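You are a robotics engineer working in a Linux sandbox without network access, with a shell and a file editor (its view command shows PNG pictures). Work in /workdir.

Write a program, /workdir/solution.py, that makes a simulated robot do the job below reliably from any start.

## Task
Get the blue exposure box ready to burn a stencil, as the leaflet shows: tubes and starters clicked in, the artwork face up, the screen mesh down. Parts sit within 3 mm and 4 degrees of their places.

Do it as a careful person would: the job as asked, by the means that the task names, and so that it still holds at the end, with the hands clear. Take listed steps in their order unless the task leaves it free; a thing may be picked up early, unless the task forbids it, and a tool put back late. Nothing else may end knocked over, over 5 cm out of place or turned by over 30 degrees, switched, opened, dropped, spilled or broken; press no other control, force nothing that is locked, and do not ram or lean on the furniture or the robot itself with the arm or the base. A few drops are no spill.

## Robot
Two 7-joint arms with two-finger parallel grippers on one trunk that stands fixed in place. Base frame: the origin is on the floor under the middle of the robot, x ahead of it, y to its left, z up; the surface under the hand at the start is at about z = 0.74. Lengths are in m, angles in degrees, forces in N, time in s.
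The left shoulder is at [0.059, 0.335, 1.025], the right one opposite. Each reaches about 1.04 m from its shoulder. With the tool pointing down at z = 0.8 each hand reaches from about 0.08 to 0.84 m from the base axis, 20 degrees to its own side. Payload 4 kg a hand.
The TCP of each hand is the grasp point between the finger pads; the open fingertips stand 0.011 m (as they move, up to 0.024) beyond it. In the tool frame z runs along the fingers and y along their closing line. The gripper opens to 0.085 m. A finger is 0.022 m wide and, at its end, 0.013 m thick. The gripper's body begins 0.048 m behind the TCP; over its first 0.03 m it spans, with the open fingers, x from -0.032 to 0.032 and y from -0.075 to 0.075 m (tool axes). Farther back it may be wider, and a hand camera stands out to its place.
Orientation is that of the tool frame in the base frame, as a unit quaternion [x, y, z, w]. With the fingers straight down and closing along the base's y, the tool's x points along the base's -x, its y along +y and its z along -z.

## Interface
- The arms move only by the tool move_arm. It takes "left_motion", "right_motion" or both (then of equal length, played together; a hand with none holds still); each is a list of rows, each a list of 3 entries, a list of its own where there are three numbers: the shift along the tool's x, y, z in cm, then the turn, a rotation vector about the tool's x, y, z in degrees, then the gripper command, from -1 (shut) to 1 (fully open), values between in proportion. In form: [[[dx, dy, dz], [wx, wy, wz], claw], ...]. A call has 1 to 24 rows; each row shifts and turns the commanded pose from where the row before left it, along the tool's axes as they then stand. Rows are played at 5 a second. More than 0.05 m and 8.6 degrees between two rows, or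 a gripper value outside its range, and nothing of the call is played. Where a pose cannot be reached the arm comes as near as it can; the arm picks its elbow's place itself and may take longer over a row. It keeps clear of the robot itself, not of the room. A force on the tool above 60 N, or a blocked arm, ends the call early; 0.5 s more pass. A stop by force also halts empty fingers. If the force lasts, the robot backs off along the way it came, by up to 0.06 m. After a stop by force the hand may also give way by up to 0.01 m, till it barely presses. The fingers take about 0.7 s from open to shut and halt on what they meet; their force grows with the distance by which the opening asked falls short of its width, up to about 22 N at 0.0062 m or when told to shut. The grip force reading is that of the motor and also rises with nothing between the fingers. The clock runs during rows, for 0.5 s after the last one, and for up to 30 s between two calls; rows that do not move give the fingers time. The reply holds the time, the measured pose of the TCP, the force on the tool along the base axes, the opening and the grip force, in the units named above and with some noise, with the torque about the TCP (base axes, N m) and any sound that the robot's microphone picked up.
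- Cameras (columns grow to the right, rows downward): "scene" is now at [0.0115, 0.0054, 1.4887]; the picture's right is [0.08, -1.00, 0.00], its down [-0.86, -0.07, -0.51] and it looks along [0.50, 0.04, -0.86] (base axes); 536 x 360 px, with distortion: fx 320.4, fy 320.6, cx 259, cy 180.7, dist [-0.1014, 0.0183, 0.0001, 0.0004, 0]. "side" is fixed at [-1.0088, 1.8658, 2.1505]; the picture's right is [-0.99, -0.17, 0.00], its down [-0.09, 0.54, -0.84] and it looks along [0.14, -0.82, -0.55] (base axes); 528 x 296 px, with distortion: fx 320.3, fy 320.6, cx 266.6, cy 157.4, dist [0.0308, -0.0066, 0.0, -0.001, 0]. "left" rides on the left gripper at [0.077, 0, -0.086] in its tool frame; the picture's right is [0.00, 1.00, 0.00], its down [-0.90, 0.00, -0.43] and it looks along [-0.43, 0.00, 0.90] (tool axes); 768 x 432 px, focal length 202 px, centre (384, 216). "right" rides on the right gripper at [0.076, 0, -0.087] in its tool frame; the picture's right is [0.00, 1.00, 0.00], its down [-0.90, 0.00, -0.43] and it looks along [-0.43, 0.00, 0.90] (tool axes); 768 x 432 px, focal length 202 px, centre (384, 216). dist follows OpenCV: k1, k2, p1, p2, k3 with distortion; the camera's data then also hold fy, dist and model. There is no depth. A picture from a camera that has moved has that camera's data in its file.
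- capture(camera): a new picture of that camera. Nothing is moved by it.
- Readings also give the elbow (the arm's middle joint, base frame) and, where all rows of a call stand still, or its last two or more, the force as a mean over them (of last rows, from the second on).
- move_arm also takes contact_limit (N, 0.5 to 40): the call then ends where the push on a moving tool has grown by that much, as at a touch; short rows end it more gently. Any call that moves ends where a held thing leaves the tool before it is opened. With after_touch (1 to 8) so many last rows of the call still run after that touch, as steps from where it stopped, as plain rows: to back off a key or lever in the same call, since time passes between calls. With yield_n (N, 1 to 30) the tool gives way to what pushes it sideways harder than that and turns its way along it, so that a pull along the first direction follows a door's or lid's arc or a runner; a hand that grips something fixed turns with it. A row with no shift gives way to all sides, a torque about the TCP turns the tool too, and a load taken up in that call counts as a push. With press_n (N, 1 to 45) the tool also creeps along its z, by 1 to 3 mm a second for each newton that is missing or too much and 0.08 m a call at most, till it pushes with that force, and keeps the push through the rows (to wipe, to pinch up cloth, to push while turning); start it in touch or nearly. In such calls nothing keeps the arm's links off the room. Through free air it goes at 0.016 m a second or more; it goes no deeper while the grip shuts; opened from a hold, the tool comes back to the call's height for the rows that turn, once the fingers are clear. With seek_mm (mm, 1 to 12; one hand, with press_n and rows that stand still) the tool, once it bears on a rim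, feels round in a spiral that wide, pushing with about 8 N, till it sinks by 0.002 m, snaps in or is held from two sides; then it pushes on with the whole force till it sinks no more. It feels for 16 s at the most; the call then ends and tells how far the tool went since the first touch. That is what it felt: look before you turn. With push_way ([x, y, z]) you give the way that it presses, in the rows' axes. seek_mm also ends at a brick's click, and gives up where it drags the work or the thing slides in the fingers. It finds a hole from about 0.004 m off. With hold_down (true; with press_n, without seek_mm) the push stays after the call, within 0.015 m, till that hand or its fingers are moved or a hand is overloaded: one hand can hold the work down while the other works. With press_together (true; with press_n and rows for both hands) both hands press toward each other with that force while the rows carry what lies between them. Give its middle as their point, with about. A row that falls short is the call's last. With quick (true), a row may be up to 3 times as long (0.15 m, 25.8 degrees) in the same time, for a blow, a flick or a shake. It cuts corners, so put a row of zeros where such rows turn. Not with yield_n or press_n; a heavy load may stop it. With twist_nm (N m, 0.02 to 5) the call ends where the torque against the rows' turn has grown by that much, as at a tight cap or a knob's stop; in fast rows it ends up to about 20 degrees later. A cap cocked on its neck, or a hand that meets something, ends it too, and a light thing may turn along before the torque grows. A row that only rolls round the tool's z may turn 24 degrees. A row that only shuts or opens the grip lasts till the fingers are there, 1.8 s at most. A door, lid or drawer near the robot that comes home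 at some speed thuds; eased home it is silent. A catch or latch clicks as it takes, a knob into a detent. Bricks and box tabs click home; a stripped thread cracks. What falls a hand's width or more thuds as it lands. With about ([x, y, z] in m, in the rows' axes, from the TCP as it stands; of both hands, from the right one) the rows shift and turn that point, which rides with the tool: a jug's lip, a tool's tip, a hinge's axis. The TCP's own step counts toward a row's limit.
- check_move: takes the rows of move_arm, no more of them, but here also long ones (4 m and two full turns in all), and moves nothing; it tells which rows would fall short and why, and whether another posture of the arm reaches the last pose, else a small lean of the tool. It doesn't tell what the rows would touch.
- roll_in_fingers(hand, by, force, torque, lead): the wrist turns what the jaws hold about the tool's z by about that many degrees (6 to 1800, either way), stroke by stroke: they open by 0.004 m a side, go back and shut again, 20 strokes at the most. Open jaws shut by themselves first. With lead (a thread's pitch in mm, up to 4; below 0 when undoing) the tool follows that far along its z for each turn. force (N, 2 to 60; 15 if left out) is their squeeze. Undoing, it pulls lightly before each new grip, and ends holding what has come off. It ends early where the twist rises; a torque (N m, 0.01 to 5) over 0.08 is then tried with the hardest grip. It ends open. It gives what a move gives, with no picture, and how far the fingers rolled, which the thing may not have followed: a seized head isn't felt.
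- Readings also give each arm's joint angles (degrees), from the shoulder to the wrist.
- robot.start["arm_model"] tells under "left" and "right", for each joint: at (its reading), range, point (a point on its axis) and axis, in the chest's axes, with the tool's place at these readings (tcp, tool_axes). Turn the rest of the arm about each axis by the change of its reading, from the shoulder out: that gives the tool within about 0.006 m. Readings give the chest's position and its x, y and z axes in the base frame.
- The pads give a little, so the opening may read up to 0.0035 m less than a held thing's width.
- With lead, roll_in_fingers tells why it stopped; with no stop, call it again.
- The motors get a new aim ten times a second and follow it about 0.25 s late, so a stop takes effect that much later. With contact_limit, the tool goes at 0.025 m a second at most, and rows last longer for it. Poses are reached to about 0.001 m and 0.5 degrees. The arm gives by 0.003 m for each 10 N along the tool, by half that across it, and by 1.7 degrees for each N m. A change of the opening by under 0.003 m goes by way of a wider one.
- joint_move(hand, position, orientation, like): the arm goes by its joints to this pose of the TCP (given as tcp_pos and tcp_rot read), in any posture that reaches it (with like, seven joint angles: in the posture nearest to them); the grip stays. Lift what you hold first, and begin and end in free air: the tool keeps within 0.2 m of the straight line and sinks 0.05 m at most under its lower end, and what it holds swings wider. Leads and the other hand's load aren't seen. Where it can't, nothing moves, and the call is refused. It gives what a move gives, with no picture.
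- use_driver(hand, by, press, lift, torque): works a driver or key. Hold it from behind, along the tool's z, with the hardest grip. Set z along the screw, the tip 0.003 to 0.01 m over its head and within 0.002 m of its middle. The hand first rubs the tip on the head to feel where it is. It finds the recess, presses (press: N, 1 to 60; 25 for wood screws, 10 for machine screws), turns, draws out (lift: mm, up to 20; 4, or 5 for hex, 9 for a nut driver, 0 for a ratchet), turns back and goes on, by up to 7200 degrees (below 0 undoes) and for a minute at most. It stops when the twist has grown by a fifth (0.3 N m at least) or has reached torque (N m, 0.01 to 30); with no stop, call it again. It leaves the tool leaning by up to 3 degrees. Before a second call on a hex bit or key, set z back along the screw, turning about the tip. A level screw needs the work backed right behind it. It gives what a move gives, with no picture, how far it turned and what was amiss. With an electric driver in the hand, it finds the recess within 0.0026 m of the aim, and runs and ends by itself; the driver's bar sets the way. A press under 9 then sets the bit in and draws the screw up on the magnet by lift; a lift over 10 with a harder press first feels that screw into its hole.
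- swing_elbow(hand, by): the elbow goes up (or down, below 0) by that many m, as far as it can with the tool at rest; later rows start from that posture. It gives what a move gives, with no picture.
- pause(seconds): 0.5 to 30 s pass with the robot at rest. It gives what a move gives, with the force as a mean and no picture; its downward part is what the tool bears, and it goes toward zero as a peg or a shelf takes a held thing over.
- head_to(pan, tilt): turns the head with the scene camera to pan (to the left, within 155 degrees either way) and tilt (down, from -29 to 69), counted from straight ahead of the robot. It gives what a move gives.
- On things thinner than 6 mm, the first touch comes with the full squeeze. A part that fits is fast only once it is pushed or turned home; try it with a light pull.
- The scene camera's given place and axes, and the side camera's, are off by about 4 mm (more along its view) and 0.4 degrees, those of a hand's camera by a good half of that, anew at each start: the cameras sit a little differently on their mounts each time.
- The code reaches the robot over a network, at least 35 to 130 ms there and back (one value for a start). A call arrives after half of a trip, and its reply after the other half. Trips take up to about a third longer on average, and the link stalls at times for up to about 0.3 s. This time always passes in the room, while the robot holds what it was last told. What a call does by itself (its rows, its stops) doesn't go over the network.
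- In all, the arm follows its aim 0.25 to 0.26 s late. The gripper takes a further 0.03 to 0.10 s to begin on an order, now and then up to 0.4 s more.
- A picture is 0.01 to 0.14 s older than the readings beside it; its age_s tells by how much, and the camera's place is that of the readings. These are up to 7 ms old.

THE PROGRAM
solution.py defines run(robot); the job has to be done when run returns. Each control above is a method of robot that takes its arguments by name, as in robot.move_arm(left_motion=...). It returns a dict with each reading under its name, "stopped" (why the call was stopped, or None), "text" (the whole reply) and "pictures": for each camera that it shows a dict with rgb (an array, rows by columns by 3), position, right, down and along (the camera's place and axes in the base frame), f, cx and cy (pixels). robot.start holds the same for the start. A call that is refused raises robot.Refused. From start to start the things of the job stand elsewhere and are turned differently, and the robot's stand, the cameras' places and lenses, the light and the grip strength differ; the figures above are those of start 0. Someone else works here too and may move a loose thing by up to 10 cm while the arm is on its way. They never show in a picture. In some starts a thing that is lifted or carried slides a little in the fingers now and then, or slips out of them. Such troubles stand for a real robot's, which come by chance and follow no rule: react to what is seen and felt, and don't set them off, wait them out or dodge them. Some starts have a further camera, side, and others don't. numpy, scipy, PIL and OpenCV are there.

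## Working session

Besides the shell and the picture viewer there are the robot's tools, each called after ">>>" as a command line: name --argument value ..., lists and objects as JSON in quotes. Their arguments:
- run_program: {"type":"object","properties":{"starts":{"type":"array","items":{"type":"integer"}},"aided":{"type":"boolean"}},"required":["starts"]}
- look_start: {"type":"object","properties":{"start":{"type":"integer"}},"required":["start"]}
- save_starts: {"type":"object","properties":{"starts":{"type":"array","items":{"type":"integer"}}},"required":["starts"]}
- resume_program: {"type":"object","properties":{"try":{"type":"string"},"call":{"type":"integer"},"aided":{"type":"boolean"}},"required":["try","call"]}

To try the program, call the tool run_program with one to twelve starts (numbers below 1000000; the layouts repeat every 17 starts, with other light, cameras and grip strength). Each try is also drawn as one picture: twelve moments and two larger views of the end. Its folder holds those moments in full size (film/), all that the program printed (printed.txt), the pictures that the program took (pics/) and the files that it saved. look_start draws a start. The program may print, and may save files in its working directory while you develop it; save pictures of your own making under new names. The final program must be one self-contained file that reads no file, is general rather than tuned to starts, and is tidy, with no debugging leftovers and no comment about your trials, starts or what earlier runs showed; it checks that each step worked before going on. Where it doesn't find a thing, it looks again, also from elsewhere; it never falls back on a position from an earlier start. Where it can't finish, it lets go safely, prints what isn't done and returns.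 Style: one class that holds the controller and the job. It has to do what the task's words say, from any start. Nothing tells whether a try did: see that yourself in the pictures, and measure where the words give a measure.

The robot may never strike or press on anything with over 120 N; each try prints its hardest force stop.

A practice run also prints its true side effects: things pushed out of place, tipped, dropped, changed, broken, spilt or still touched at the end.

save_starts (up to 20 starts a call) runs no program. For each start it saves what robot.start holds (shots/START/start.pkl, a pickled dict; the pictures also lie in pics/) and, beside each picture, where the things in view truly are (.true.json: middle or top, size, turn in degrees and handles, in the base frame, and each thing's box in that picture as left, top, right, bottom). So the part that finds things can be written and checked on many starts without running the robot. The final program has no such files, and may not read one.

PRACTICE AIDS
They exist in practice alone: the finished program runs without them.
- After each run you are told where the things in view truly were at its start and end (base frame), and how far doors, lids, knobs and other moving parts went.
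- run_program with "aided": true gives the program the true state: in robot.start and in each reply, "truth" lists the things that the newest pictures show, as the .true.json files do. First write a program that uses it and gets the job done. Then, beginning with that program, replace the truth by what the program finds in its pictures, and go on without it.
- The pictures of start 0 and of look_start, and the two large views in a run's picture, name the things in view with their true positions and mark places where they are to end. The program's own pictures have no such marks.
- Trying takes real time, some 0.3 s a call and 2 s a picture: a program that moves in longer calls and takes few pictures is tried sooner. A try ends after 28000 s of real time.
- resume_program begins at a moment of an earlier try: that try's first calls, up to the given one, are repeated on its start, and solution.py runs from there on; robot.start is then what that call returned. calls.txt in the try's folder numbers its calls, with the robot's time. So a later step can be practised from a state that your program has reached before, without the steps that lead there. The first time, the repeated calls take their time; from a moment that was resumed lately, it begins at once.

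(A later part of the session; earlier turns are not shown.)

```bash
cd /workdir; cat src/b_vision.py
```

```text
# ---------------------------------------------------------------- pictures

# colour: log of red over green, log of blue over green, width, least brightness
COLOURS = {"blue": (-0.22, 0.3, 0.2, 10), "wood": (0.18, -0.32, 0.13, 40), "white": (0.01, -0.01, 0.09, 135),
           "teal": (-0.66, 0.17, 0.25, 25), "red": (0.9, -0.1, 0.35, 30), "green": (-0.55, -0.38, 0.22, 15),
           "grey": (0.03, -0.02, 0.1, 20)}


def make_view(picture, tool, mount, covered):
    """A hand camera's picture with its slopes; covered holds convex bodies that block the sight."""
    rgb = cv2.GaussianBlur(picture["rgb"].astype(np.float32), (0, 0), 0.6)
    given = pose(picture["position"])
    given[:3, :3] = Rotation.from_matrix(np.c_[picture["right"], picture["down"], picture["along"]]).as_matrix()
    view = SimpleNamespace(
        tool=tool, given=given, T=nudged(given, mount), f=picture["f"], rgb=rgb, maps={}, load=[],
        centre=np.array([picture["cx"], picture["cy"]]), free=np.zeros(rgb.shape[:2], np.float32),
        dx=cv2.Scharr(rgb, cv2.CV_32F, 1, 0) / 32, dy=cv2.Scharr(rgb, cv2.CV_32F, 0, 1) / 32)
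    view.free[3:-3, 3:-3] = 1
    for body in covered:
        outline = cv2.convexHull(np.clip(pixel(view, body), -3000, 3000).astype(np.int32))
        cv2.fillConvexPoly(view.free, outline, 0)
        cv2.polylines(view.free, [outline], True, 0, 5)
    return view


def pixel(view, points):
    seen = (points - view.T[:3, 3]) @ view.T[:3, :3]
    return seen[..., :2] / np.maximum(seen[..., 2:], 1e-3) * view.f + view.centre


def pick(image, uv):
    """The image's values at a table of pixel places; zero outside."""
    return cv2.remap(image, uv.astype(np.float32), None, cv2.INTER_LINEAR)


def tint(view, colour):
    """How well each pixel agrees with a colour, from 0 to 1."""
    if colour not in view.maps:
        red, blue, width, least = COLOURS[colour]
        r, g, b = cv2.split(np.log(view.rgb + 8))
        off = ((r - g - red) ** 2 + (b - g - blue) ** 2) / width ** 2
        view.maps[colour] = np.clip(view.rgb.max(2) / least * 3 - 2.4, 0, 1) / (1 + off ** 2) * view.free
    return view.maps[colour]


def doubled(dx, dy):
    """Slopes as vectors of twice their angle, which makes both signs of an edge alike."""
    flat, slant, power = [a.sum(-1) for a in (dx * dx - dy * dy, 2 * dx * dy, dx * dx + dy * dy)]
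    return np.stack([flat, slant], -1) / (power[..., None] + 60)


def doubled_normal(way):
    x, y = np.moveaxis(unit(way[..., :2]), -1, 0)
    return np.stack([y * y - x * x, -2 * x * y], -1)


def grain(view, blur):
    if blur not in view.maps:
        view.maps[blur] = cv2.GaussianBlur(doubled(view.dx, view.dy) * view.free[..., None], (0, 0), blur)
    return view.maps[blur]


def hidden(shape, points, eye, skin=0.15 * MM):
    """Which points the shape's solids hide from the eye (all in the shape's frame)."""
    ray = eye - points
    ray[np.abs(ray) < 1e-9] = 1e-9
    a = (shape.blocks[:, None, 0::2] + skin - points) / ray
    b = (shape.blocks[:, None, 1::2] - skin - points) / ray
    near, far = np.minimum(a, b).max(2), np.maximum(a, b).min(2)
    out = ((near < far) & (far > 0) & (near < 1)).any(0)
    for x, y, bore, radius, z0, z1 in shape.drums:
        t0, t1 = np.clip(np.sort((np.array([[z0 + skin], [z1 - skin]]) - points[:, 2]) / ray[:, 2], 0), 0, 1)
        start, way = points[:, :2] - (x, y), ray[:, :2]
        nearest = np.clip(-(start * way).sum(1) / (way * way).sum(1), t0, t1)
        r0, r1, least = (np.linalg.norm(start + way * t[:, None], axis=1) for t in (t0, t1, nearest))
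        out |= (t1 > t0) & (least < radius - skin) & (np.maximum(r0, r1) > bore + skin)
    return out


def outline(shape, eye):
    """Edge points and their directions as they are seen from the eye (in the shape's frame)."""
    toward = eye - shape.points
    faint = ((shape.points * toward)[:, :2].sum(1) > 0) & (shape.points[:, 2] * toward[:, 2] > 0) & shape.blunt
    points, ways = [shape.points[~faint]], [shape.ways[~faint]]
    for x, y, _, radius, z0, z1 in shape.drums:
        count = min(int((z1 - z0) / shape.step), 32)
        heights = z0 + (z1 - z0) * (np.arange(count) + 0.5) / count
        half = np.arccos(min(1.0, radius / (np.hypot(eye[0] - x, eye[1] - y) + 1e-9)))
        for a in np.arctan2(eye[1] - y, eye[0] - x) + np.array([-half, half]):
            points.append((x + radius * np.cos(a), y + radius * np.sin(a), 0) + np.outer(heights, UP))
            ways.append(np.tile(UP, (count, 1)))
    points, ways = np.vstack(points), np.vstack(ways)
    shown = ~hidden(shape, points, eye)
    return points[shown], ways[shown]


def in_sight(view, points, others):
    shown = pick(view.free, pixel(view, points)[None])[0] > 0.99
    eye = view.T[:3, 3]
    for shape, T in [*others, *view.load]:
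        rays = unit(points - eye)
        off = np.linalg.norm(np.cross(rays, T[:3, 3] - eye), axis=1)
        doubt = shown & (off < shape.size)
        if doubt.any():
            shown[doubt] = ~hidden(shape, carry(inv(T), points[doubt]), carry(inv(T), [eye])[0], 0.4 * MM)
    return shown


def visible(view, shape, T, others):
    """The shape's edge points that the view should show, and their normals in the picture."""
    points, ways = outline(shape, carry(inv(T), [view.T[:3, 3]])[0])
    shown = in_sight(view, carry(T, points), others)
    points, ways = points[shown], ways[shown]
    along = pixel(view, carry(T, points + ways * 1e-4)) - pixel(view, carry(T, points))
    return points, unit(along[:, ::-1] * (1, -1))


def match(view, T, points, normals, reach):
    """For each edge point the nearest clear edge of the picture across it, within reach pixels."""
    uv = pixel(view, carry(T, points))
    steps = np.arange(-reach - 0.5, reach + 0.6, 0.5)
    line = uv[:, None] + normals[:, None] * steps[:, None]
    dx, dy = pick(view.dx, line), pick(view.dy, line)
    nx, ny = normals.T[:, :, None, None]
    across, along = np.linalg.norm(dx * nx + dy * ny, axis=2), np.linalg.norm(dx * ny - dy * nx, axis=2)
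    mid = across[:, 1:-1]
    peak = (mid >= across[:, :-2]) & (mid > across[:, 2:]) & (mid > 1.2 * along[:, 1:-1])
    k = (peak * mid / (mid + 8) * np.exp(-(steps[1:-1] / reach) ** 2)).argmax(1)
    i = np.arange(len(k))
    a, b, c = across[i, k], across[i, k + 1], across[i, k + 2]
    off = steps[k + 1] + 0.25 * np.clip((a - c) / np.minimum(a - 2 * b + c, -1e-6), -1, 1)
    return SimpleNamespace(view=view, points=points, normals=normals, at=uv + normals * off[:, None],
                           off=off, sure=peak[i, k] * b ** 2 / (b ** 2 + along[i, k + 1] ** 2 + 9))


def misses(found, T):
    """How far (pixels) the matched edges lie from the shape at pose T."""
    return ((pixel(found.view, carry(T, found.points)) - found.at) * found.normals).sum(-1)


def solve(misses_of, sure, pull, stiffness, scale):
    """The small step that makes the misses least, with outliers ignored and a pull to the prior."""
    base = misses_of(np.zeros(len(pull)))
    slope = np.stack([misses_of(e) - base for e in np.eye(len(pull)) * 1e-6], 1) / 1e-6
    step = np.zeros(len(pull))
    for _ in range(5):
        weighted = slope.T * sure / (1 + ((base + slope @ step) / scale) ** 2) ** 2
        step = np.linalg.solve(weighted @ slope + np.diag(stiffness), stiffness * pull - weighted @ base)
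    return step


def fit(shape, T, views, others=(), sigma=spread(15, 20), prior=None, pivot=np.eye(4), reaches=(3, 2, 1.5, 1.5)):
    """The pose near T at which the shape's edges meet those of the views; score tells how well.

    sigma tells how far it may be from the prior, in the axes of the pivot (a pose in the shape's frame).
    """
    prior = T if prior is None else prior
    seen = [(view, *visible(view, shape, T, others)) for view in views]
    seen = [s for s in seen if len(s[1]) >= 20]
    if not seen:
        return SimpleNamespace(T=T, score=0.0, count=0, matches=[])
    back = inv(pivot)
    for reach in reaches:
        found = [match(view, T, points, normals, reach) for view, points, normals in seen]
        sure = np.concatenate([f.sure for f in found])
        step = solve(lambda step: np.concatenate([misses(f, nudged(T @ pivot, step) @ back) for f in found]),
                     sure, step_between(T @ pivot, prior @ pivot), 0.5 / sigma ** 2, 0.4 * reach)
        T = nudged(T @ pivot, step) @ back
    hits = sure / (1 + (np.concatenate([misses(f, T) for f in found]) / 0.9) ** 4)
    return SimpleNamespace(T=T, score=hits.mean() * colour_share(shape, T, views, others),
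                           count=len(hits), matches=found)


def colour_share(shape, T, views, others):
    """1 where the shape shows its colours, less where it doesn't."""
    share = 1.0
    for colour, points in shape.tints:
        points = carry(T, points)
        values = np.concatenate([pick(tint(v, colour), pixel(v, points)[None])[0][in_sight(v, points, others)]
                                 for v in views])
        if len(values):
            share *= min(1.0, 0.3 + 1.4 * values.mean())
    return share


def settle(shape, T, views, others, sigma, pivot=np.eye(4)):
    """A pose within about sigma of T whose edges lie on those of the views, by a shrinking cloud of trials."""
    random = np.random.default_rng(0)
    middle, scatter = np.zeros(6), np.diag(sigma ** 2)
    for blur in (2.5, 2.5, 2.5, 1.2, 1.2, 1.2, 1.2):
        steps = random.multivariate_normal(middle, scatter, 300)
        trials, centre = (nudged(T @ pivot, step) @ inv(pivot) for step in (steps, middle))
        total, count = np.zeros(len(steps)), 1
        for view in views:
            points, normals = visible(view, shape, centre, others)
            if len(points) >= 20:
                some = slice(None, None, len(points) // 100 + 1)
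                edge = pick(grain(view, blur), pixel(view, carry(trials, points[some])))
                total -= (edge * doubled_normal(normals[some])).sum((1, 2))
                count += edge.shape[1]
        best = steps[np.argsort(0.002 * ((steps / sigma) ** 2).sum(1) - total / count)[:24]]
        middle, scatter = best.mean(0), 1.2 * np.cov(best.T) + 0.03 * scatter
    return nudged(T @ pivot, middle) @ inv(pivot)


def centred(T, views, others):
    """A tube's poses along its axis at which its even glass seems to end at the darker caps, with their merits."""
    step, inner, outer = 0.25 * MM, 64, 20
    shifts = np.arange(-100, 101) * step
    merit = np.zeros(len(shifts))
    for view, end in product(views, (1, -1)):
        facing = np.radians(heading(carry(inv(T), [view.T[:3, 3]])[0]) + np.array([-62, -48, -32, 32, 48, 62]))
        z = end * (GLASS * MM + shifts[0] + step * (np.arange(-inner, len(shifts) + outer - 1) + 0.5))
        lines = carry(T, np.stack(np.broadcast_arrays(
            7.7 * MM * np.cos(facing)[:, None], 7.7 * MM * np.sin(facing)[:, None], z), -1))
        light = np.log(pick(view.rgb, pixel(view, lines)).mean(-1) + 8)
        light[~in_sight(view, lines.reshape(-1, 3), others).reshape(light.shape)] = np.nan
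        runs = np.lib.stride_tricks.sliding_window_view(light, inner + outer, axis=1)
        glass, cap = runs[..., :inner], runs[..., inner:]
        sharpness = np.linalg.norm(np.diff(pixel(view, lines[0, [0, -1]]), axis=0)) / abs(z[-1] - z[0]) * MM
        drop = np.nan_to_num(glass.mean(-1) - cap.mean(-1) - glass.std(-1))
        merit += (drop / (np.abs(drop).max(1, keepdims=True) + 0.25)).sum(0)[::end] * sharpness
    merit /= 1 + (shifts / 0.02) ** 2
    peaks = np.flatnonzero((merit == maximum_filter1d(merit, 25)) & (merit > 0.45 * max(merit.max(), 1e-3)))
    return [(merit[i], T @ pose(UP * shifts[i])) for i in peaks] or [(1.0, T)]


def measure(shape, T, views, others=(), sigma=spread(5, 4), pivot=np.eye(4)):
    """The best fit of a shape that lies within about sigma of T."""
    best = max((fit(shape, start, views, others, 2 * sigma, T, pivot)
                for start in (T, settle(shape, T, views, others, sigma, pivot))), key=lambda f: f.score)
    if shape is TUBE:
        along = np.r_[np.zeros(3), np.abs(pivot[2, :3])] > 0.7
        fits = [(merit, fit(shape, start, views, others, np.where(along, 0.1 * MM, 2 * sigma), None, pivot, (2, 1.5)))
                for merit, start in centred(best.T, views, others)]
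        return max(fits, key=lambda pair: pair[0] * pair[1].score ** 2)[1]
    rivals = [fit(shape, best.T @ lure, views, others, 2 * sigma, T, pivot) for lure in shape.lures]
    return max([best] + rivals, key=lambda f: f.score)


def straightened(shape, found, views, others):
    """A small tilt is hard to see: a part counts as level where that fits nearly as well."""
    if abs(found.T[2, 2]) > 0.98:
        straight = fit(shape, levelled(found.T), views, others, spread((FIXED, FIXED, 2), 3))
        if straight.score > found.score - (0.04 if shape.round else 0.025):
            return straight
    return found


def in_fingers(shape, T, view, others):
    """The fit of a part that was gripped at T, and whether it has clearly sunk or slid from there."""
    pivot = inv(T) @ view.tool
    firm = measure(shape, T, [view], others, spread((0.3, 0.15, 0.3), (0.4, 0.3, 0.08)), pivot)
    sunk = max((fit(shape, raised(T, -drop * MM), [view], others, spread(0.3, (0.3, 0.6, 1.5)), None, pivot)
                for drop in np.arange(2.5, 15, 2.5)), key=lambda f: f.score)
    slid = measure(shape, T, [view], others, spread((1.5, 7, 1.5), (5, 0.5, 5)), pivot)
    best = firm
    for rival, doubt in ((sunk, 4), (slid, 10)):
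        if rival.score > best.score + 0.05 + doubt / (rival.count + 1):
            best = rival
    log('  held', '%.2f' % firm.score, S6(step_between(T @ pivot, firm.T @ pivot)), '| %.2f %.2f' % (sunk.score, slid.score), '' if best is firm else 'MOVED ' + S6(step_between(T @ pivot, best.T @ pivot)), firm.count, ERR(shape, T, view.tool))  #DEV
    return best.T, best is not firm


def unexplained(view, things):
    """A copy of a view in which the edges of known things are blanked out."""
    rest = copy(view)
    rest.free, rest.maps = view.free.copy(), {}
    for shape, T in things:
        points = visible(view, shape, T, [thing for thing in things if thing[1] is not T])[0]
        for u, v in pixel(view, carry(T, points)).round().astype(int):
            cv2.circle(rest.free, (u, v), 2, 0, -1)
    return rest


def plan_views(views, middle, half, cell):
    """A function that gives the views' edges or a colour as a map of a level plane, mean over the views."""
    x, y = (np.arange(c - h, c + h, cell) for c, h in zip(middle, half))
    plane = np.stack([*np.meshgrid(x, y), np.zeros((len(y), len(x)))], -1).astype(np.float32)
    maps = {}

    def layer(level, colour=None):
        if (level, colour) not in maps:
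            total, count = 0.0, 0.4
            for view in views:
                uv = pixel(view, plane + (TABLE + level * cell) * UP)
                steep = (view.T[2, 3] - TABLE) / np.linalg.norm(plane + TABLE * UP - view.T[:3, 3], axis=2)
                weight = (cv2.erode(pick(view.free, uv), None) * steep ** 4).astype(np.float32)[..., None]
                if colour:
                    value = pick(tint(view, colour), uv)[..., None]
                else:
                    image = pick(view.rgb, uv)
                    value = doubled(*(cv2.Sobel(image, -1, *d) / 10 for d in ((1, 0), (0, 1))))
                total, count = total + value * weight, count + weight
            maps[level, colour] = [cv2.GaussianBlur(m, (0, 0), 0.6) for m in np.moveaxis(total / count, -1, 0)]
        return maps[level, colour]

    layer.plane, layer.cell = plane, cell
    return layer


def sweep(shape, rests, layer, others, count, apart):
    """The places on a map where the shape, in one of these poses over the table, is likeliest.

    apart tells whether it stands out from the ground by its colour.
    """
    rows, columns = layer.plane.shape[:2]
    best, which = np.zeros((rows, columns), np.float32), np.zeros((rows, columns), int)

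    def add(total, image, point, weight):
        dx, dy = np.round(point[:2] / layer.cell).astype(int)
        part = total[max(0, -dy):rows - max(0, dy), max(0, -dx):columns - max(0, dx)]
        part += image[max(0, dy):rows - max(0, -dy), max(0, dx):columns - max(0, -dx)] * np.float32(weight)

    for index, T in enumerate(rests):
        points, ways = outline(shape, carry(inv(T), [UP * 50])[0])
        points, ways = carry(T, points), ways @ T[:3, :3].T
        level = np.flatnonzero(np.abs(ways[:, 2]) < 0.7)
        some = level[::len(level) // 60 + 1]
        total = np.zeros((rows, columns), np.float32)
        for point, normal in zip(points[some], doubled_normal(ways[some])):
            for image, weight in zip(layer(round(point[2] / layer.cell)), normal):
                add(total, image, point, weight / len(some))
        for colour, where in shape.tints:
            for point in carry(T, where):
                add(total, layer(round(point[2] / layer.cell), colour)[0], point, 0.3 / len(where) / len(shape.tints))
        for point in carry(T, shape.beside) if apart else ():
            add(total, layer(round(T[2, 3] / layer.cell), shape.tints[0][0])[0], point, -0.6 / len(shape.beside))
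        which[total > best] = index
        best = np.maximum(best, total)
    found = []
    for _ in range(20 * count):
        row, column = np.unravel_index(best.argmax(), best.shape)
        T = pose(layer.plane[row, column] + TABLE * UP) @ rests[which[row, column]]
        cv2.circle(best, (int(column), int(row)), int(0.25 * shape.size / layer.cell) + 2, 0, -1)
        if not collides(shape, T, others):
            found.append(T)
        if len(found) == count:
            break
    return found


def over_box(T, box):
    return np.all(np.abs((inv(box) @ T)[:2, 3]) < BOX.points.max(0)[:2])


def credit(shape, found, views, others):
    """How far a fit can be trusted to be a loose part that lies in the open."""
    if found.count == 0 or collides(shape, found.T, others):
        return 0.0
    bare = sum(len(visible(view, shape, found.T, ())[0]) for view in views)
    points = carry(found.T, shape.beside)
    alike = [value for view in views if len(points)
             for value in pick(tint(view, shape.tints[0][0]), pixel(view, points)[None])[0][in_sight(view, points, ())]]
    on_white = any(other is BOX and over_box(found.T, T) for other, T in others)
    contrast = np.clip(1.25 - np.mean(alike or [0]), 0.85 * on_white, 1.0)
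    return found.score * min(1.0, 1.8 * found.count / max(bare, 1)) * contrast


def search(shape, rests, views, layer, others, count, apart=True):
    """The fits of a shape at its likeliest places on a map."""
    return [measure(shape, T, views, others) for T in sweep(shape, rests, layer, others, count, apart)]


def calibrate(views, T):
    """The step from a hand camera's given place to its true one, from views of the box on the table."""
    alone = [fit(BOX, settle(BOX, T, [view], (), spread(1, 4)), [view]) for view in views]
    found = [f.matches[0] for f in alone if f.count > 300 and f.score > 0.5]
    if len(found) < 3:
        return None
    level = raised(levelled(T), TABLE - T[2, 3])
    sigma = np.r_[spread(0.2, 5), spread((0.03, 0.03, 5), (20, 20, 0.05))]
    both = np.zeros(12)

    def all_misses(step):
        for f in found:
            f.view.T = nudged(f.view.given, (both + step)[:6])
        return np.concatenate([misses(f, nudged(level, (both + step)[6:])) for f in found])

    for scale in (100, 10, 3, 1.5):
        both += solve(all_misses, np.concatenate([f.sure for f in found]), -both, 5 / sigma ** 2, scale)
    return both[:6] if np.median(np.abs(all_misses(0))) < 0.5 else None


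def stereo(one, other):
    """Points of the room (base frame) from two views taken a few centimetres apart."""
    base = other.T[:3, 3] - one.T[:3, 3]
    right = unit(base)
    below = unit(np.cross(-UP, right))
    axes = np.c_[right, below, np.cross(right, below)]
    focal, middle = 150.0, np.array([360, 130])
    u, v = np.meshgrid(np.arange(2 * middle[0]), np.arange(2 * middle[1]))
    rays = np.stack([(u - middle[0]) / focal, (v - middle[1]) / focal, np.ones(u.shape)], -1) @ axes.T
    greys, free = [], []
    for view in (one, other):
        uv = pixel(view, view.T[:3, 3] + rays)
        greys.append(pick(view.rgb, uv).astype(np.uint8))
        free.append(cv2.erode(pick(view.free, uv), np.ones((7, 7))) > 0.99)
    matcher = cv2.StereoSGBM_create(0, 64, 5, P1=400, P2=3000, disp12MaxDiff=1, uniquenessRatio=20,
                                    speckleWindowSize=150, speckleRange=1)
    shift = matcher.compute(*greys) / 16
    lively = cv2.blur(np.abs(cv2.Sobel(greys[0], cv2.CV_32F, 1, 0)).sum(2), (3, 3)) > 24
    good = (shift > 4) & lively & free[0] & free[1][v, np.clip(u - shift, 0, u).astype(int)]
    return one.T[:3, 3] + rays[good] * (focal * np.linalg.norm(base) / shift[good])[:, None]


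def distance(shape, points):
    """Signed distance of points (in the shape's frame) from its solids."""
    p = points[..., None, :]
    outside = [np.maximum(shape.blocks[:, 0::2] - p, p - shape.blocks[:, 1::2])]
    x, y, bore, radius, z0, z1 = shape.drums.T
    r = np.hypot(p[..., 0] - x, p[..., 1] - y)
    outside.append(np.stack([np.maximum(r - radius, np.where(bore > 0, bore - r, -1)),
                             np.maximum(z0 - p[..., 2], p[..., 2] - z1)], -1))
    return np.concatenate([np.linalg.norm(np.maximum(d, 0), axis=-1) + np.minimum(d.max(-1), 0)
                           for d in outside], -1).min(-1)


def collides(shape, T, others):
    """Whether a shape at T would be well inside the table or one of the others."""
    points = carry(T, np.vstack([shape.points, shape.points * 0.6]))
    return points[:, 2].min() < TABLE - 8 * MM or any(
        np.linalg.norm(T[:3, 3] - To[:3, 3]) < shape.size + other.size
        and np.mean(distance(other, carry(inv(To), points)) < -1.5 * MM) > 0.04 for other, To in others)
```

```bash
cd /workdir; cat src/c_hand.py
```

```text
# ---------------------------------------------------------------- the hand and the arm

def tip(gap):
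    """How far (mm) the fingertips stand beyond the grasp point at an opening (mm)."""
    return 10.8 + 57.5 * (np.sqrt(1 - ((gap / 2 - 5.7) / 57.5) ** 2) - 0.768)


def hand_bodies(gap):
    """Convex bodies (corner points, tool frame) of the fingers, their links and the palm."""
    g, t = gap / 2, tip(gap)
    sides = [(11, [(g, t), (g + 8, t), (g + 13, t - 12), (g + 21, t - 38), (g, t - 38)]),
             (14, [(g + 2, t - 38), (g + 14, t - 20), (g + 26, t - 30), (g + 32, t - 46), (g + 32, t - 58), (g + 2, t - 52)]),
             (19.5, [(g + 1, t - 44), (g + 8, t - 37), (g + 15, t - 44), (21, -80), (6, -80)]),
             (14, [(56, -44), (66, -34), (75, -42), (69, -95), (54, -95)])]
    bodies = [[(x, s * y, z) for y, z in profile for x in (-half, half)] for half, profile in sides for s in (1, -1)]
    bodies.append([(s * x, y, z) for x, z in ((18, -60), (32, -72), (38, -95)) for y in (-38, 38) for s in (1, -1)])
    return [np.array(body) * MM for body in bodies]


def skin(corners, step):
    """Points on the edges and across the faces of a convex body."""
    pairs = {pair for face in ConvexHull(corners).simplices for pair in combinations(sorted(face), 2)}
    return np.vstack([np.linspace(a, b, int(np.linalg.norm(b - a) / step) + 2) for a, b in corners[sorted(pairs), :]])


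@lru_cache
def hand_points(gap):
    """Points on the whole hand, with its camera and wrist (tool frame)."""
    camera = np.array(list(product((30, 100), (-24, 24), (-125, -64)))) * MM
    wrist = np.array([point for z in (-95, -170, -260) for point in ring(48, z, 8)]) * MM
    points = np.vstack([skin(body, 7 * MM) for body in hand_bodies(gap)] + [skin(camera, 20 * MM), wrist])
    return points[np.unique(np.round(points / (4 * MM)), axis=0, return_index=True)[1]]


def swept(T, gap):
    """Points on the hand at a pose and on its way there."""
    return carry(np.array([T, T @ spot(z=-15), T @ spot(z=-35)]), hand_points(gap)).reshape(-1, 3)


def upright(place, yaw, lean=(0, 0)):
    """The tool pointing down at a place, turned about the vertical and then leant."""
    return pose(place, yaw * UP) @ pose(turn=(*lean, 0)) @ DOWN


def yaw_and_lean(T):
    quaternion = Rotation.from_matrix((T @ DOWN)[:3, :3]).as_quat()
    yaw = np.degrees(2 * np.arctan2(quaternion[2], quaternion[3]))
    return yaw, np.degrees(step_between(spin(yaw), T @ DOWN)[:2])


def shoulder(hand):
    return np.array([0.059, 0.335 * SIDE[hand], 1.025])


def easy_yaw(hand, place):
    """The tool's yaw at a place with the last joint in the middle of its range."""
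    return heading(place - shoulder(hand)) + 180


def roll(hand, T):
    return wrap(yaw_and_lean(T)[0] - easy_yaw(hand, T[:3, 3]))


def stretch(hand, T):
    """The distance from the shoulder to the wrist."""
    return np.linalg.norm(T[:3, 3] - WRIST * T[:3, 2] - shoulder(hand))


def bend(hand, T):
    """By how many degrees the hand is bent down from the forearm while the elbow is up."""
    wrist, length = T[:3, 3] - WRIST * T[:3, 2] - shoulder(hand), stretch(hand, T)
    inner = np.arccos(np.clip((FOREARM ** 2 + length ** 2 - UPPER_ARM ** 2) / (2 * FOREARM * length), -1, 1))
    return angle(wrist, -UP) - np.degrees(inner + np.arctan2(T[:2, 2] @ unit(wrist[:2]), -T[2, 2]))


def across(hand, T):
    """How far the hand or its wrist is on the other arm's side."""
    return max(-SIDE[hand] * (T[1, 3] - back * T[1, 2]) for back in (0, WRIST))


def within_reach(hand, T):
    """T leant about the grasp point as far as the arm needs to get there."""
    axis = unit(np.cross(T[:3, 3] - shoulder(hand), UP))
    for degrees in range(45):
        leant = pose(T[:3, 3], axis * degrees) @ pose(-T[:3, 3]) @ T
        if stretch(hand, leant) < LONGEST - 5 * MM and bend(hand, leant) < 108:
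            break
    return leant


def strain(hand, T):
    """The cost of a tool pose for the arm; infinite where it can't be taken."""
    far, near = stretch(hand, raised(T, 0.03)), stretch(hand, T)
    turn, tilt, bent = abs(roll(hand, T)), angle(T[:3, 2], -UP), bend(hand, T)
    if far > LONGEST or near < SHORTEST or turn > 160 or tilt > 62 or not 0 < bent < 108 or across(hand, T) > 0.22:
        return np.inf
    excess = np.array([(far - LONGEST + 0.035) / 0.02, (SHORTEST + 0.06 - near) / 0.03,
                       (turn - 100) / 30, tilt / 20, (22 - bent) / 8, across(hand, T) / 0.1])
    return (np.maximum(excess, 0) ** 2).sum()


def leg(start, goal, length=0.035, degrees=8.0):
    """Poses in small steps on the straight way from start to goal."""
    step = step_between(start, goal)
    count = int(max(np.linalg.norm(step[3:]) / length, np.degrees(np.linalg.norm(step[:3])) / degrees)) + 1
    return list(nudged(start, np.outer(np.arange(1, count + 1) / count, step)))


# ---------------------------------------------------------------- heights of what stands on the table

def cells(points):
    """Row and column of points in a height map."""
    index = ((points[..., :2] - MAP_CORNER) / MAP_CELL).astype(int)
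    return tuple(np.moveaxis(np.clip(index, 0, np.array(MAP_SIZE) - 1), -1, 0))


def widened(heights, margin):
    size = 2 * round(margin / MAP_CELL) + 1
    return cv2.dilate(heights, cv2.getStructuringElement(cv2.MORPH_ELLIPSE, (size, size)))


def heights_of(things):
    """A height map in which each thing fills its outline up to its top."""
    heights = np.zeros(MAP_SIZE, np.float32)
    for points in sorted((carry(T, shape.points) for shape, T in things), key=lambda p: p[:, 2].max()):
        cv2.fillConvexPoly(heights, cv2.convexHull(np.int32(cells(points)[::-1]).T), float(points[:, 2].max()))
    return heights


def clutter(cloud, things):
    """A height map of what a cloud of points shows besides the known things; beside the table all counts as wall."""
    cloud = cloud[(cloud[:, 0] > 0.24) & (cloud[:, 2] < TABLE + 0.27)]
    _, which, counts = np.unique(np.round(cloud / 0.01), axis=0, return_inverse=True, return_counts=True)
    cloud = cloud[counts[which.ravel()] >= 8]
    heights = np.zeros(MAP_SIZE, np.float32)
    np.maximum.at(heights, cells(cloud), cloud[:, 2])
    on_known, near_known = (widened(heights_of(things), margin) > 0 for margin in (0.01, 0.03))
    heights[on_known | (heights < TABLE + np.where(near_known, 0.05, 0.028))] = 0
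    labels = cv2.connectedComponents(np.uint8(widened(heights, MAP_CELL) > 0))[1]
    heights[np.bincount(labels.ravel(), heights.ravel() > 0)[labels] < 40] = 0
    right, left = np.percentile(cells(cloud[np.abs(cloud[:, 2] - TABLE) < 0.01])[1], (0.05, 99.95)).astype(int)
    heights[:, :right] = heights[:, left + 1:] = CEILING + 0.3
    return heights


# ---------------------------------------------------------------- grips and seats (mm)

def grips(width, opening, release, spots, pitches, yaws=(0, 180), frame=np.eye(4)):
    """Ways to hold a part, each with the tool's pose in the part's frame, the fingers' gaps and a cost.

    spots: (x, y, z, how far the fingertips reach below that point, cost).
    """
    ways, tips = [], np.vstack(hand_bodies(width)[:2] + hand_bodies(opening)[:2])
    for (x, y, z, low, cost), yaw, pitch in product(spots, yaws, pitches):
        bite = (low - 11 * abs(np.sin(np.radians(pitch)))) / np.cos(np.radians(pitch))
        T = frame @ spot(x, y, z, yaw * UP) @ DOWN @ spot(turn=(0, pitch, 0)) @ spot(z=bite - tip(width))
        ways.append(SimpleNamespace(T=T, width=width, opening=opening, release=release, tips=tips,
                                    cost=cost + (pitch / 20) ** 2))
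    return ways


def strokes(tube):
    """Ways to roll a tube under the shut fingertips: the level way, the tool's pose at the start, and how far."""
    for side, along, lean, yaw, back in product((90, -90), (0, -25, 25), (0, 12, 24), range(0, 360, 90), (8, 5, 0, -4)):
        frame = pose((tube @ spot(z=along))[:3, 3], (heading(tube[:3, 2]) + side) * UP)
        half = 8 if yaw % 180 else 11
        if back < half - 2:
            T = frame @ spot(turn=(0, lean, 0)) @ spot(-back, 0, 8 + tip(0), yaw * UP) @ DOWN
            yield SimpleNamespace(way=frame[:3, 0], T=T, length=(back + half - 2) * MM)


def seat(shape, base, T, entry, clicks=False):
    """A part's place on its base; entry is the height over it at which the part meets its guides."""
    return SimpleNamespace(shape=shape, base=base, T=T, entry=entry * MM, clicks=clicks)


PITCHES = (0, -12, 12, -24, 24)
STEEP_PITCHES = (0, -15, 15, -30, 30, -45, 45)
GRIPS = {
    "tube": grips(15.5, 28, 26, [(x, 0, 0, 6, (x / 18) ** 2) for x in (0, -12, 12, -24, 24, -34, 34)],
                  PITCHES, [0], pose(turn=(0, -90, 0))),
    "starter": grips(21, 42, 31, [(0, 0, 4, 8, 0), (0, 0, 10, 7, 1)], STEEP_PITCHES, [0]),
    "deck": grips(39, 58, 50, [(0, y, 9.5, 7.5, 0) for y in (-65.5, 65.5)], PITCHES),
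    "artwork": grips(56, 74, 63, [(0, 0, 3, 9, 0), (0, 0, 3, 2.3, 8)], (0, -10, 10, -20, 20)),
    "screen": grips(22, 42, 32, [(x, y, 10, 6, (x / 15) ** 2) for x, y in product((0, -15, 15), (-54, 54))], PITCHES),
    "pad": grips(17.2, 40, 30, [(0, 0, 40, 10, 0)], PITCHES, range(0, 360, 20)),
    "weight": grips(42, 62, 52, [(0, 0, 0, 7, 0), (0, 0, 4, 6, 2)], STEEP_PITCHES, [0]),
}
SEATS = [*(seat(TUBE, BOX, spot(0, y, 34, (0, 90, 0)), 18, clicks=True) for y in TUBE_ROWS),
         *(seat(STARTER, BOX, spot(x, y, 33.3), 7.5, clicks=True) for x, y in SOCKETS),
         seat(DECK, BOX, spot(z=55), 7), seat(ARTWORK, DECK, spot(z=6.8), 6.5), seat(SCREEN, DECK, spot(z=13), 18),
         seat(PAD, SCREEN, spot(z=1.5), 18.5), *(seat(WEIGHT, PAD, spot(x, 0, 33), 25.5) for x in PEGS)]
```

```bash
cd /workdir; sed -n 1,380p src/d_job.py
```

```text
# ---------------------------------------------------------------- the controller and the job

TRIES = 10
TRIES = 5  #DEV
LAYERS = (DECK, SCREEN, PAD)
LOOSE_SHAPES = (*LAYERS, ARTWORK, TUBE, WEIGHT, STARTER)
# the least score at which a fit counts as the part
TRUST = {"box": 0.4, "tube": 0.34, "starter": 0.5, "deck": 0.42, "artwork": 0.48, "screen": 0.48, "pad": 0.48,
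         "weight": 0.55}


def misplacement(shape, T, goal):
    """By how many mm and degrees a part at T is off the goal, in the nearest of its like poses."""
    if shape.round:
        degrees = min(angle(T[:3, 2], way * goal[:3, 2]) for way in (1, -1))
    else:
        degrees = min(np.degrees(np.linalg.norm(step_between(T @ twin, goal)[:3])) for twin in shape.twins)
    return np.linalg.norm(T[:3, 3] - goal[:3, 3]) / MM, degrees


def among(thing, things):
    return any(thing is other for other in things)


def shift(parts, leader, T):
    """Moves parts as one, so that the leader comes to T."""
    change = T @ inv(leader.T)
    for part in parts:
        part.T = change @ part.T


class Setback(Exception):
    """A step didn't work; the job goes on after a new look for the part at fault, or at the whole table."""

    def __init__(self, message, part=None):
        super().__init__(message)
        self.part = part


class ExposureBoxJob:
    """Works with one hand at a time while the other waits at its side."""

    def __init__(self, robot):
        self.robot = robot
        self.reading = robot.start
        self.hand = None
        self.gap = OPEN
        self.mounts = {}
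        self.stack = []
        self.loose = []
        self.ghosts = []
        self.held = None
        self.clutter = np.zeros(MAP_SIZE, np.float32)
        self.clicked = False
        self.surveys = 0
        self.tried = Counter()

    # ------------------------------------------------------------ moving

    def tool(self):
        turn = Rotation.from_quat(self.reading[self.hand + "_tcp_rot"]).as_rotvec(degrees=True)
        return pose(self.reading[self.hand + "_tcp_pos"], turn)

    def opening(self):
        return self.reading[self.hand + "_finger_gap"] / MM

    def joints(self):
        return np.array(self.reading[self.hand + "_joint angles"])

    def rows(self, poses, rest=1):
        steps = [step_between(a, b) for a, b in zip([self.tool(), *poses], poses)] + [np.zeros(6)] * rest
        return [[(step[3:] * 100).tolist(), np.degrees(step[:3]).tolist(), 2 * self.gap / OPEN - 1] for step in steps]

    def play(self, rows, **options):
        """Plays rows, minding the sounds and the held part; tells whether they were stopped on the way."""
        self.reading = self.robot.move_arm(**{self.hand + "_motion": rows}, **options)
        for line in self.reading["text"].splitlines():
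            for sound in re.findall(r"\b(snap|pop)\b", line) if "heard" in line else ():
                self.clicked = sound == "snap"
        if self.held:
            self.held.part.T = self.tool() @ self.held.T
            if self.opening() < self.held.grip.width - 6 or "left the tool" in str(self.reading["stopped"]):
                part, self.held = self.held.part, None
                log('LOST at', self.tool()[:3, 3].round(3), 'gap %.1f' % self.opening())  #DEV
                raise Setback(f"the {part.shape.name} slipped out of the fingers", part)
        return bool(self.reading["stopped"])

    def move(self, poses, rest=1, **options):
        """Plays the poses and some rows at rest; tells whether it was stopped on the way."""
        rows = self.rows(poses, rest)
        return any(self.play(rows[i:i + 24], **options) for i in range(0, len(rows), 24))

    def strayed(self):
        """Whether the upper arm has rolled so far that the elbow leans to a side; outward counts sooner."""
        return not -18 < self.joints()[2] < 30

    def elbow_up(self):
        """Swings the elbow back up if it has strayed to a side; tells whether it is up now."""
        if self.strayed():
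            before = self.joints().round()  #DEV
            self.reading = self.robot.swing_elbow(hand=self.hand, by=0.1)
            if abs(before[2]) > 36: log('   swing', before.astype(int), self.joints().round().astype(int))  #DEV
        return not self.strayed()

    def fingers(self, gap):
        self.gap = gap
        self.move([], rest=3)

    def align(self, goal, tries=4):
        """Brings the tool to a nearby pose as exactly as the arm allows."""
        for _ in range(tries):
            step = step_between(self.tool(), goal)
            if np.linalg.norm(step[3:]) < 0.45 * MM and np.degrees(np.linalg.norm(step[:3])) < 0.25:
                return
            self.move(leg(self.tool(), goal))

    def feel(self, goal, slow=0.012, limit=4):
        """Goes straight to the goal, slowly at the end; tells whether a touch stopped it."""
        start = self.tool()
        share = max(0.0, 1 - slow / (np.linalg.norm(goal[:3, 3] - start[:3, 3]) + 1e-9))
        near = nudged(start, share * step_between(start, goal))
        return self.move(leg(start, near, 5 * MM, 2) + leg(near, goal, 2 * MM, 1), contact_limit=limit)

    def others(self, *skipped):
        """Shapes and poses of the known parts, without the one in the hand and the skipped ones."""
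        skipped += (self.held.part,) if self.held else ()
        return [(part.shape, part.T) for part in self.stack + self.loose if not among(part, skipped)]

    def headroom(self):
        """A function that tells by how much a tool pose must rise to keep the hand and its load over all things."""
        terrain = widened(np.maximum(self.clutter, heights_of(self.others())), 0.015).clip(TABLE + 0.02)
        body = hand_points(self.held.grip.width if self.held else OPEN)
        if self.held:
            body = np.vstack([body, carry(self.held.T, self.held.part.shape.points)])

        def lack(T):
            points = carry(T, body)
            return max(0.0, (terrain[cells(points)] + 0.022 - points[..., 2]).max())

        return lack

    def over(self, T, height=0.0):
        """A pose at least so high over T that is within reach and clear of all things."""
        lack = self.headroom()
        for _ in range(2):
            height += lack(within_reach(self.hand, raised(T, height)))
        return within_reach(self.hand, raised(T, min(height, CEILING - T[2, 3])))

    def route(self, start, goal, bulge, lack):
        """The cost and the poses of a way from over the start to over the goal, in a bow toward the robot.

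        It stays short of the last joint's stop; a load is kept low, and rises only where it must.
        """
        joint = -SIDE[self.hand] * self.joints()[6]
        rolls = joint + wrap(roll(self.hand, start) - joint), roll(self.hand, goal)
        a, b = (np.r_[T[:2, 3], turn, yaw_and_lean(T)[1]] for T, turn in zip((start, goal), rolls))
        way = np.linalg.norm((b - a)[:2]) + np.pi * bulge
        shares = np.linspace(0, 1, int(max(way / 0.024, (abs(b - a)[2:].sum() + 150 * way) / 8)) + 2)
        steps = a + np.outer(shares, b - a)
        places = np.c_[steps[:, 0] - bulge * np.sin(np.pi * shares), steps[:, 1], np.full(len(shares), TABLE)]
        places[[0, -1], 2] = start[2, 3], goal[2, 3]
        ramps = way * np.abs(shares[:, None] - shares) * bool(self.held)
        for _ in range(4):
            places[:, 2] = np.minimum((places[:, 2] - ramps).max(1), CEILING)
            poses = [within_reach(self.hand, upright(place, easy_yaw(self.hand, place) + step[2], step[3:]))
                     for place, step in zip(places, steps)]
            short = np.array([lack(T) for T in poses])
            if short.max() < 2 * MM:
                break
            places[:, 2] += short
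        cramped = min(stretch(self.hand, T) for T in poses) < SHORTEST
        return places[:, 2].max() + 0.5 * bulge + 10 * short.max() + 0.1 * cramped, poses

    def travel(self, goal):
        """Goes up, across and down to a pose, as low as the things on the way allow."""
        start, lack = self.tool(), self.headroom()
        level = min((self.route(start, goal, bulge, lack) for bulge in (0.0, 0.06, 0.12)), key=first)[1]
        corners = [start, *level, goal]
        legs = [leg(a, b) for a, b in zip(corners, corners[1:]) if np.abs(a - b).max() > 1e-4]
        rows, stopped = self.rows([T for poses in legs for T in poses + poses[-1:] * (len(poses) > 1)]), False
        while rows and not stopped:
            count = 10 if self.elbow_up() else 5
            stopped, rows = self.play(rows[:count]), rows[count:]
        if stopped or np.linalg.norm(self.tool()[:3, 3] - goal[:3, 3]) > 0.02:
            raise Setback(f"the {self.hand} arm didn't get where it was sent")

    def rest(self):
        """Sends the hand at work to its waiting place, and brings the elbow up there if it has strayed."""
        self.gap = OPEN
        place = np.array([0.46, 0.04 + 0.46 * SIDE[self.hand], CEILING])
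        self.travel(upright(place, easy_yaw(self.hand, place) - 70 * SIDE[self.hand]))
        if self.strayed():
            self.reading = self.robot.joint_move(
                hand=self.hand, position=self.reading[self.hand + "_tcp_pos"],
                orientation=self.reading[self.hand + "_tcp_rot"], like=[-17, 14, 0, 90, 0, 76, 70])
            log('joint_move', self.joints().round())  #DEV

    def use(self, hand):
        if hand != self.hand:
            self.rest()
            self.hand = hand

    # ------------------------------------------------------------ looking

    def picture(self):
        """A view of the hand's camera; a held part is measured in it too."""
        tool = self.tool()
        view = make_view(self.robot.capture(camera=self.hand)["pictures"][self.hand], tool,
                         self.mounts.get(self.hand, np.zeros(6)),
                         [carry(tool, body) for body in hand_bodies(self.opening())])
        held = self.held
        if held:
            held.part.T, moved = in_fingers(held.part.shape, tool @ held.prior, view, self.others())
            held.T = inv(tool) @ held.part.T
            held.prior = held.T if moved else held.prior
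            view.load = [(held.part.shape, held.part.T)]
        keep(self, view)  #DEV
        return view

    def picture_from(self, T):
        self.travel(T)
        return self.picture()

    def look(self, part):
        """Views from here and from beside here, two of which show much of the part."""
        here, lack, others = self.picture(), self.headroom(), self.others(part)

        def merit(T):
            view, shift = copy(here), T @ inv(here.tool)
            view.T, view.load = shift @ here.T, [(shape, shift @ load) for shape, load in here.load]
            shown = len(visible(view, part.shape, part.T, others)[0])
            return shown / np.linalg.norm(view.T[:3, 3] - part.T[:3, 3])

        shifts = carry(spin(yaw_and_lean(here.tool)[0]),
                       list(product((-0.06, 0, 0.06), (-0.16, -0.1, -0.05, 0.05, 0.1, 0.16), (0, 0.04))))
        places = [within_reach(self.hand, pose(shift) @ here.tool) for shift in shifts]
        places = [T for T in places if not lack(T) and abs(roll(self.hand, T)) < 165
                  and stretch(self.hand, T) > SHORTEST and across(self.hand, T) < 0.24]
        places.sort(key=lambda T: -merit(T) / (1 + 2 * np.linalg.norm(T[:3, 3] - here.tool[:3, 3])))
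        views = [here]
        if places:
            views.append(self.picture_from(places[0]))
            apart = [T for T in places if np.linalg.norm(T[:3, 3] - places[0][:3, 3]) > 0.07]
            if apart and merit(here.tool) < 0.5 * merit(places[0]):
                views.append(self.picture_from(apart[0]))
        return views

    def look_round(self, place, turns):
        """Views from all round a place on the table."""
        self.gap = OPEN
        outward = (place - shoulder(self.hand)) * (1, 1, 0)
        middle = np.r_[place[:2], TABLE + 0.21] - unit(outward) * max(0.0, np.linalg.norm(outward) - 0.62)
        yaws = easy_yaw(self.hand, middle) - SIDE[self.hand] * np.array(turns)
        return [self.picture_from(self.over(upright(middle, yaw) @ spot(x=-30))) for yaw in yaws]

    def measured(self, part, views, sigma, lenience=0.0):
        """The pose of a part that should be near its known one."""
        others = self.others(part)
        found = measure(part.shape, part.T, views, others, sigma)
        if not among(part, self.stack):
            found = straightened(part.shape, found, views, others)
        log(' confirm', part.shape.name, '%.2f' % found.score, found.count, S6(step_between(part.T, found.T)), ERR(part.shape, found.T))  #DEV
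        newest = fit(part.shape, found.T, views[-1:], others, spread(1, 1.5))
        if newest.count > 60 and newest.score < 0.7 * found.score: log('  NEWEST %.2f' % newest.score, newest.count)  #DEV
        if found.score < TRUST[part.shape.name] - lenience or (newest.count > 60 and newest.score < 0.4 * found.score):
            raise Setback(f"the {part.shape.name} isn't where it was", part)
        return found.T

    def locate_stack(self, views, reach):
        """Measures the stack, within reach mm, by its lowest layer in sight; then how each further one lies on it."""
        lowest, *further = [i for i, part in enumerate(self.stack) if among(part.shape, LAYERS)] or [0]
        sigma = spread((FIXED, FIXED, reach / 2), reach)
        shift(self.stack, self.stack[lowest], self.measured(self.stack[lowest], views, sigma))
        sigma = spread((FIXED, FIXED, 1), (1.5, 1.5, FIXED))
        for i in further:
            shift(self.stack[i:], self.stack[i], self.measured(self.stack[i], views, sigma))

    def survey(self):
        """Finds the stack and the loose parts, along further lines over the table while any is missing."""
        views = []
        for round_, x in enumerate(np.roll(SURVEY_LINES, -self.surveys)):
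            pairs = {hand: self.scan(hand, x) for hand in SIDE}
            views += [pair[0] for hand in SIDE for pair in pairs[hand]]
            self.find_stack(views)
            if not self.stack:
                continue
            known, self.loose = self.loose, []
            for hand in SIDE:
                if hand not in self.mounts:
                    self.map_clutter(pairs)
                    self.calibrate(hand, [view for pair in pairs[hand] for view in pair])
            for part in known:
                self.admit(part.shape, [measure(part.shape, part.T, views, self.others())], views)
            table = plan_views(views, *WORK_AREA)
            for shape in filter(self.missing, LOOSE_SHAPES):
                self.find(shape, views, table, self.stack[0].T[:3, 3] if round_ else None)
            self.map_clutter(pairs)
            if not any(map(self.missing, LOOSE_SHAPES)):
                break
        self.surveys += 1
        if not self.stack:
            raise Setback("the box wasn't found")

    def scan(self, hand, x):
        """Three pairs of views of the hand's half of the table."""
        self.use(hand)
        self.gap = OPEN
        places = [(x + ahead, 0.04 + SIDE[hand] * aside) for ahead, aside in ((-0.05, 0.46), (0.05, 0.26), (-0.05, 0.06))]
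        return [[self.picture_from(within_reach(hand, upright((x + step, y, CEILING), 90 * SIDE[hand])))
                 for step in (-0.02, 0.02)] for x, y in places]

    def map_clutter(self, pairs):
        self.clutter = clutter(np.vstack([stereo(*pair) for hand in SIDE for pair in pairs[hand]]), self.others())

    def find_stack(self, views):
        """Looks for the box, or for the topmost large part on it."""
        large = [part for part in self.stack if among(part.shape, (BOX, *LAYERS))]
        shape, level = (large[-1].shape, large[-1].T[2, 3] - TABLE) if large else (BOX, 0.0)
        rests = [raised(rest, level) for rest in shape.rests]
        found = max(search(shape, rests, views, plan_views(views, *WORK_AREA), [], 3), key=lambda f: f.score)
        log('stack', shape.name, '%.2f' % found.score, ERR(shape, found.T))  #DEV
        if found.score < TRUST[shape.name]:
            return
        if large:
            shift(self.stack, large[-1], min((levelled(found.T) @ twin for twin in shape.twins),
                                             key=lambda T: angle(T[:3, 0], large[-1].T[:3, 0])))
        else:
            self.stack = [SimpleNamespace(shape=BOX, T=levelled(found.T))]

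    def calibrate(self, hand, views):
        """Finds how the camera sits on the hand, from views round the box, and corrects the given views."""
        self.use(hand)
        mount = calibrate(views[2:] + self.look_round(self.stack[0].T[:3, 3], (110, 35, -35, -110)), self.stack[0].T)
        log('mount', hand, None if mount is None else S6(mount))  #DEV
        if mount is None:
            raise Setback(f"the {hand} camera couldn't be matched to the box")
        self.mounts[hand] = mount
        for view in views:
            view.T = nudged(view.given, mount)

    def missing(self, shape):
        """Whether a part of this shape is neither seated nor known to lie somewhere."""
        return sum(seat.shape is shape for seat in SEATS) > sum(part.shape is shape for part in self.stack + self.loose)

    def forget(self, part):
        self.loose = [other for other in self.loose if other is not part]

    def admit(self, shape, fits, views):
        """Takes the most trusted of these fits as loose parts, as long as such parts are missing."""
        for trust, found in sorted(((credit(shape, f, views, self.others()), f) for f in fits), key=lambda pair: -pair[0]):
            ghost = any(shape is other and np.linalg.norm(found.T[:3, 3] - place) < 0.012 for other, place in self.ghosts)
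            if self.missing(shape) and trust > TRUST[shape.name] and not ghost and not collides(shape, found.T, self.others()):
                log('found', shape.name, '%.2f' % trust, found.T[:3, 3].round(3), 'up %.2f' % found.T[2, 2], ERR(shape, found.T))  #DEV
                self.loose.append(SimpleNamespace(shape=shape, T=found.T))

    def find(self, shape, views, table, near=None):
        """Searches a map of the table for missing parts of a shape; near a place, also tumbled and on other things."""
        others, count = self.others(), 12 if shape.round else 3
        low = (0, 0.008, 0.016) if shape.round else (0.006, 0.017)
        fits = search(shape, [raised(T, floor) for T in shape.rests for floor in low], views, table, others, count)
        if near is not None:
            high = np.arange(0.015, heights_of(others).max() - TABLE + 0.004, 0.009)
            aloft = plan_views([unexplained(view, others) for view in views], near[:2], (0.22, 0.22), table.cell)
            for layer, floor, rests in [*product([table], (0, 0.009), [shape.tumbled]),
                                        *product([aloft], high, (shape.rests, shape.tumbled))]:
                fits += search(shape, [raised(T, floor) for T in rests], views, layer, others,
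                               count // 3, apart=layer is table)
        self.admit(shape, fits, views)

    def find_again(self, part):
        """Looks for a loose part round the place where it was last seen; tells whether it was found."""
        place = part.T[:3, 3]
        views = self.look_round(place, (110, 0, -110))
        self.forget(part)
        self.admit(part.shape, [measure(part.shape, part.T, views, self.others())], views)
        if self.missing(part.shape):
            self.find(part.shape, views, plan_views(views, place[:2], (0.22, 0.22), WORK_AREA[2]), place)
        if self.missing(part.shape):
```

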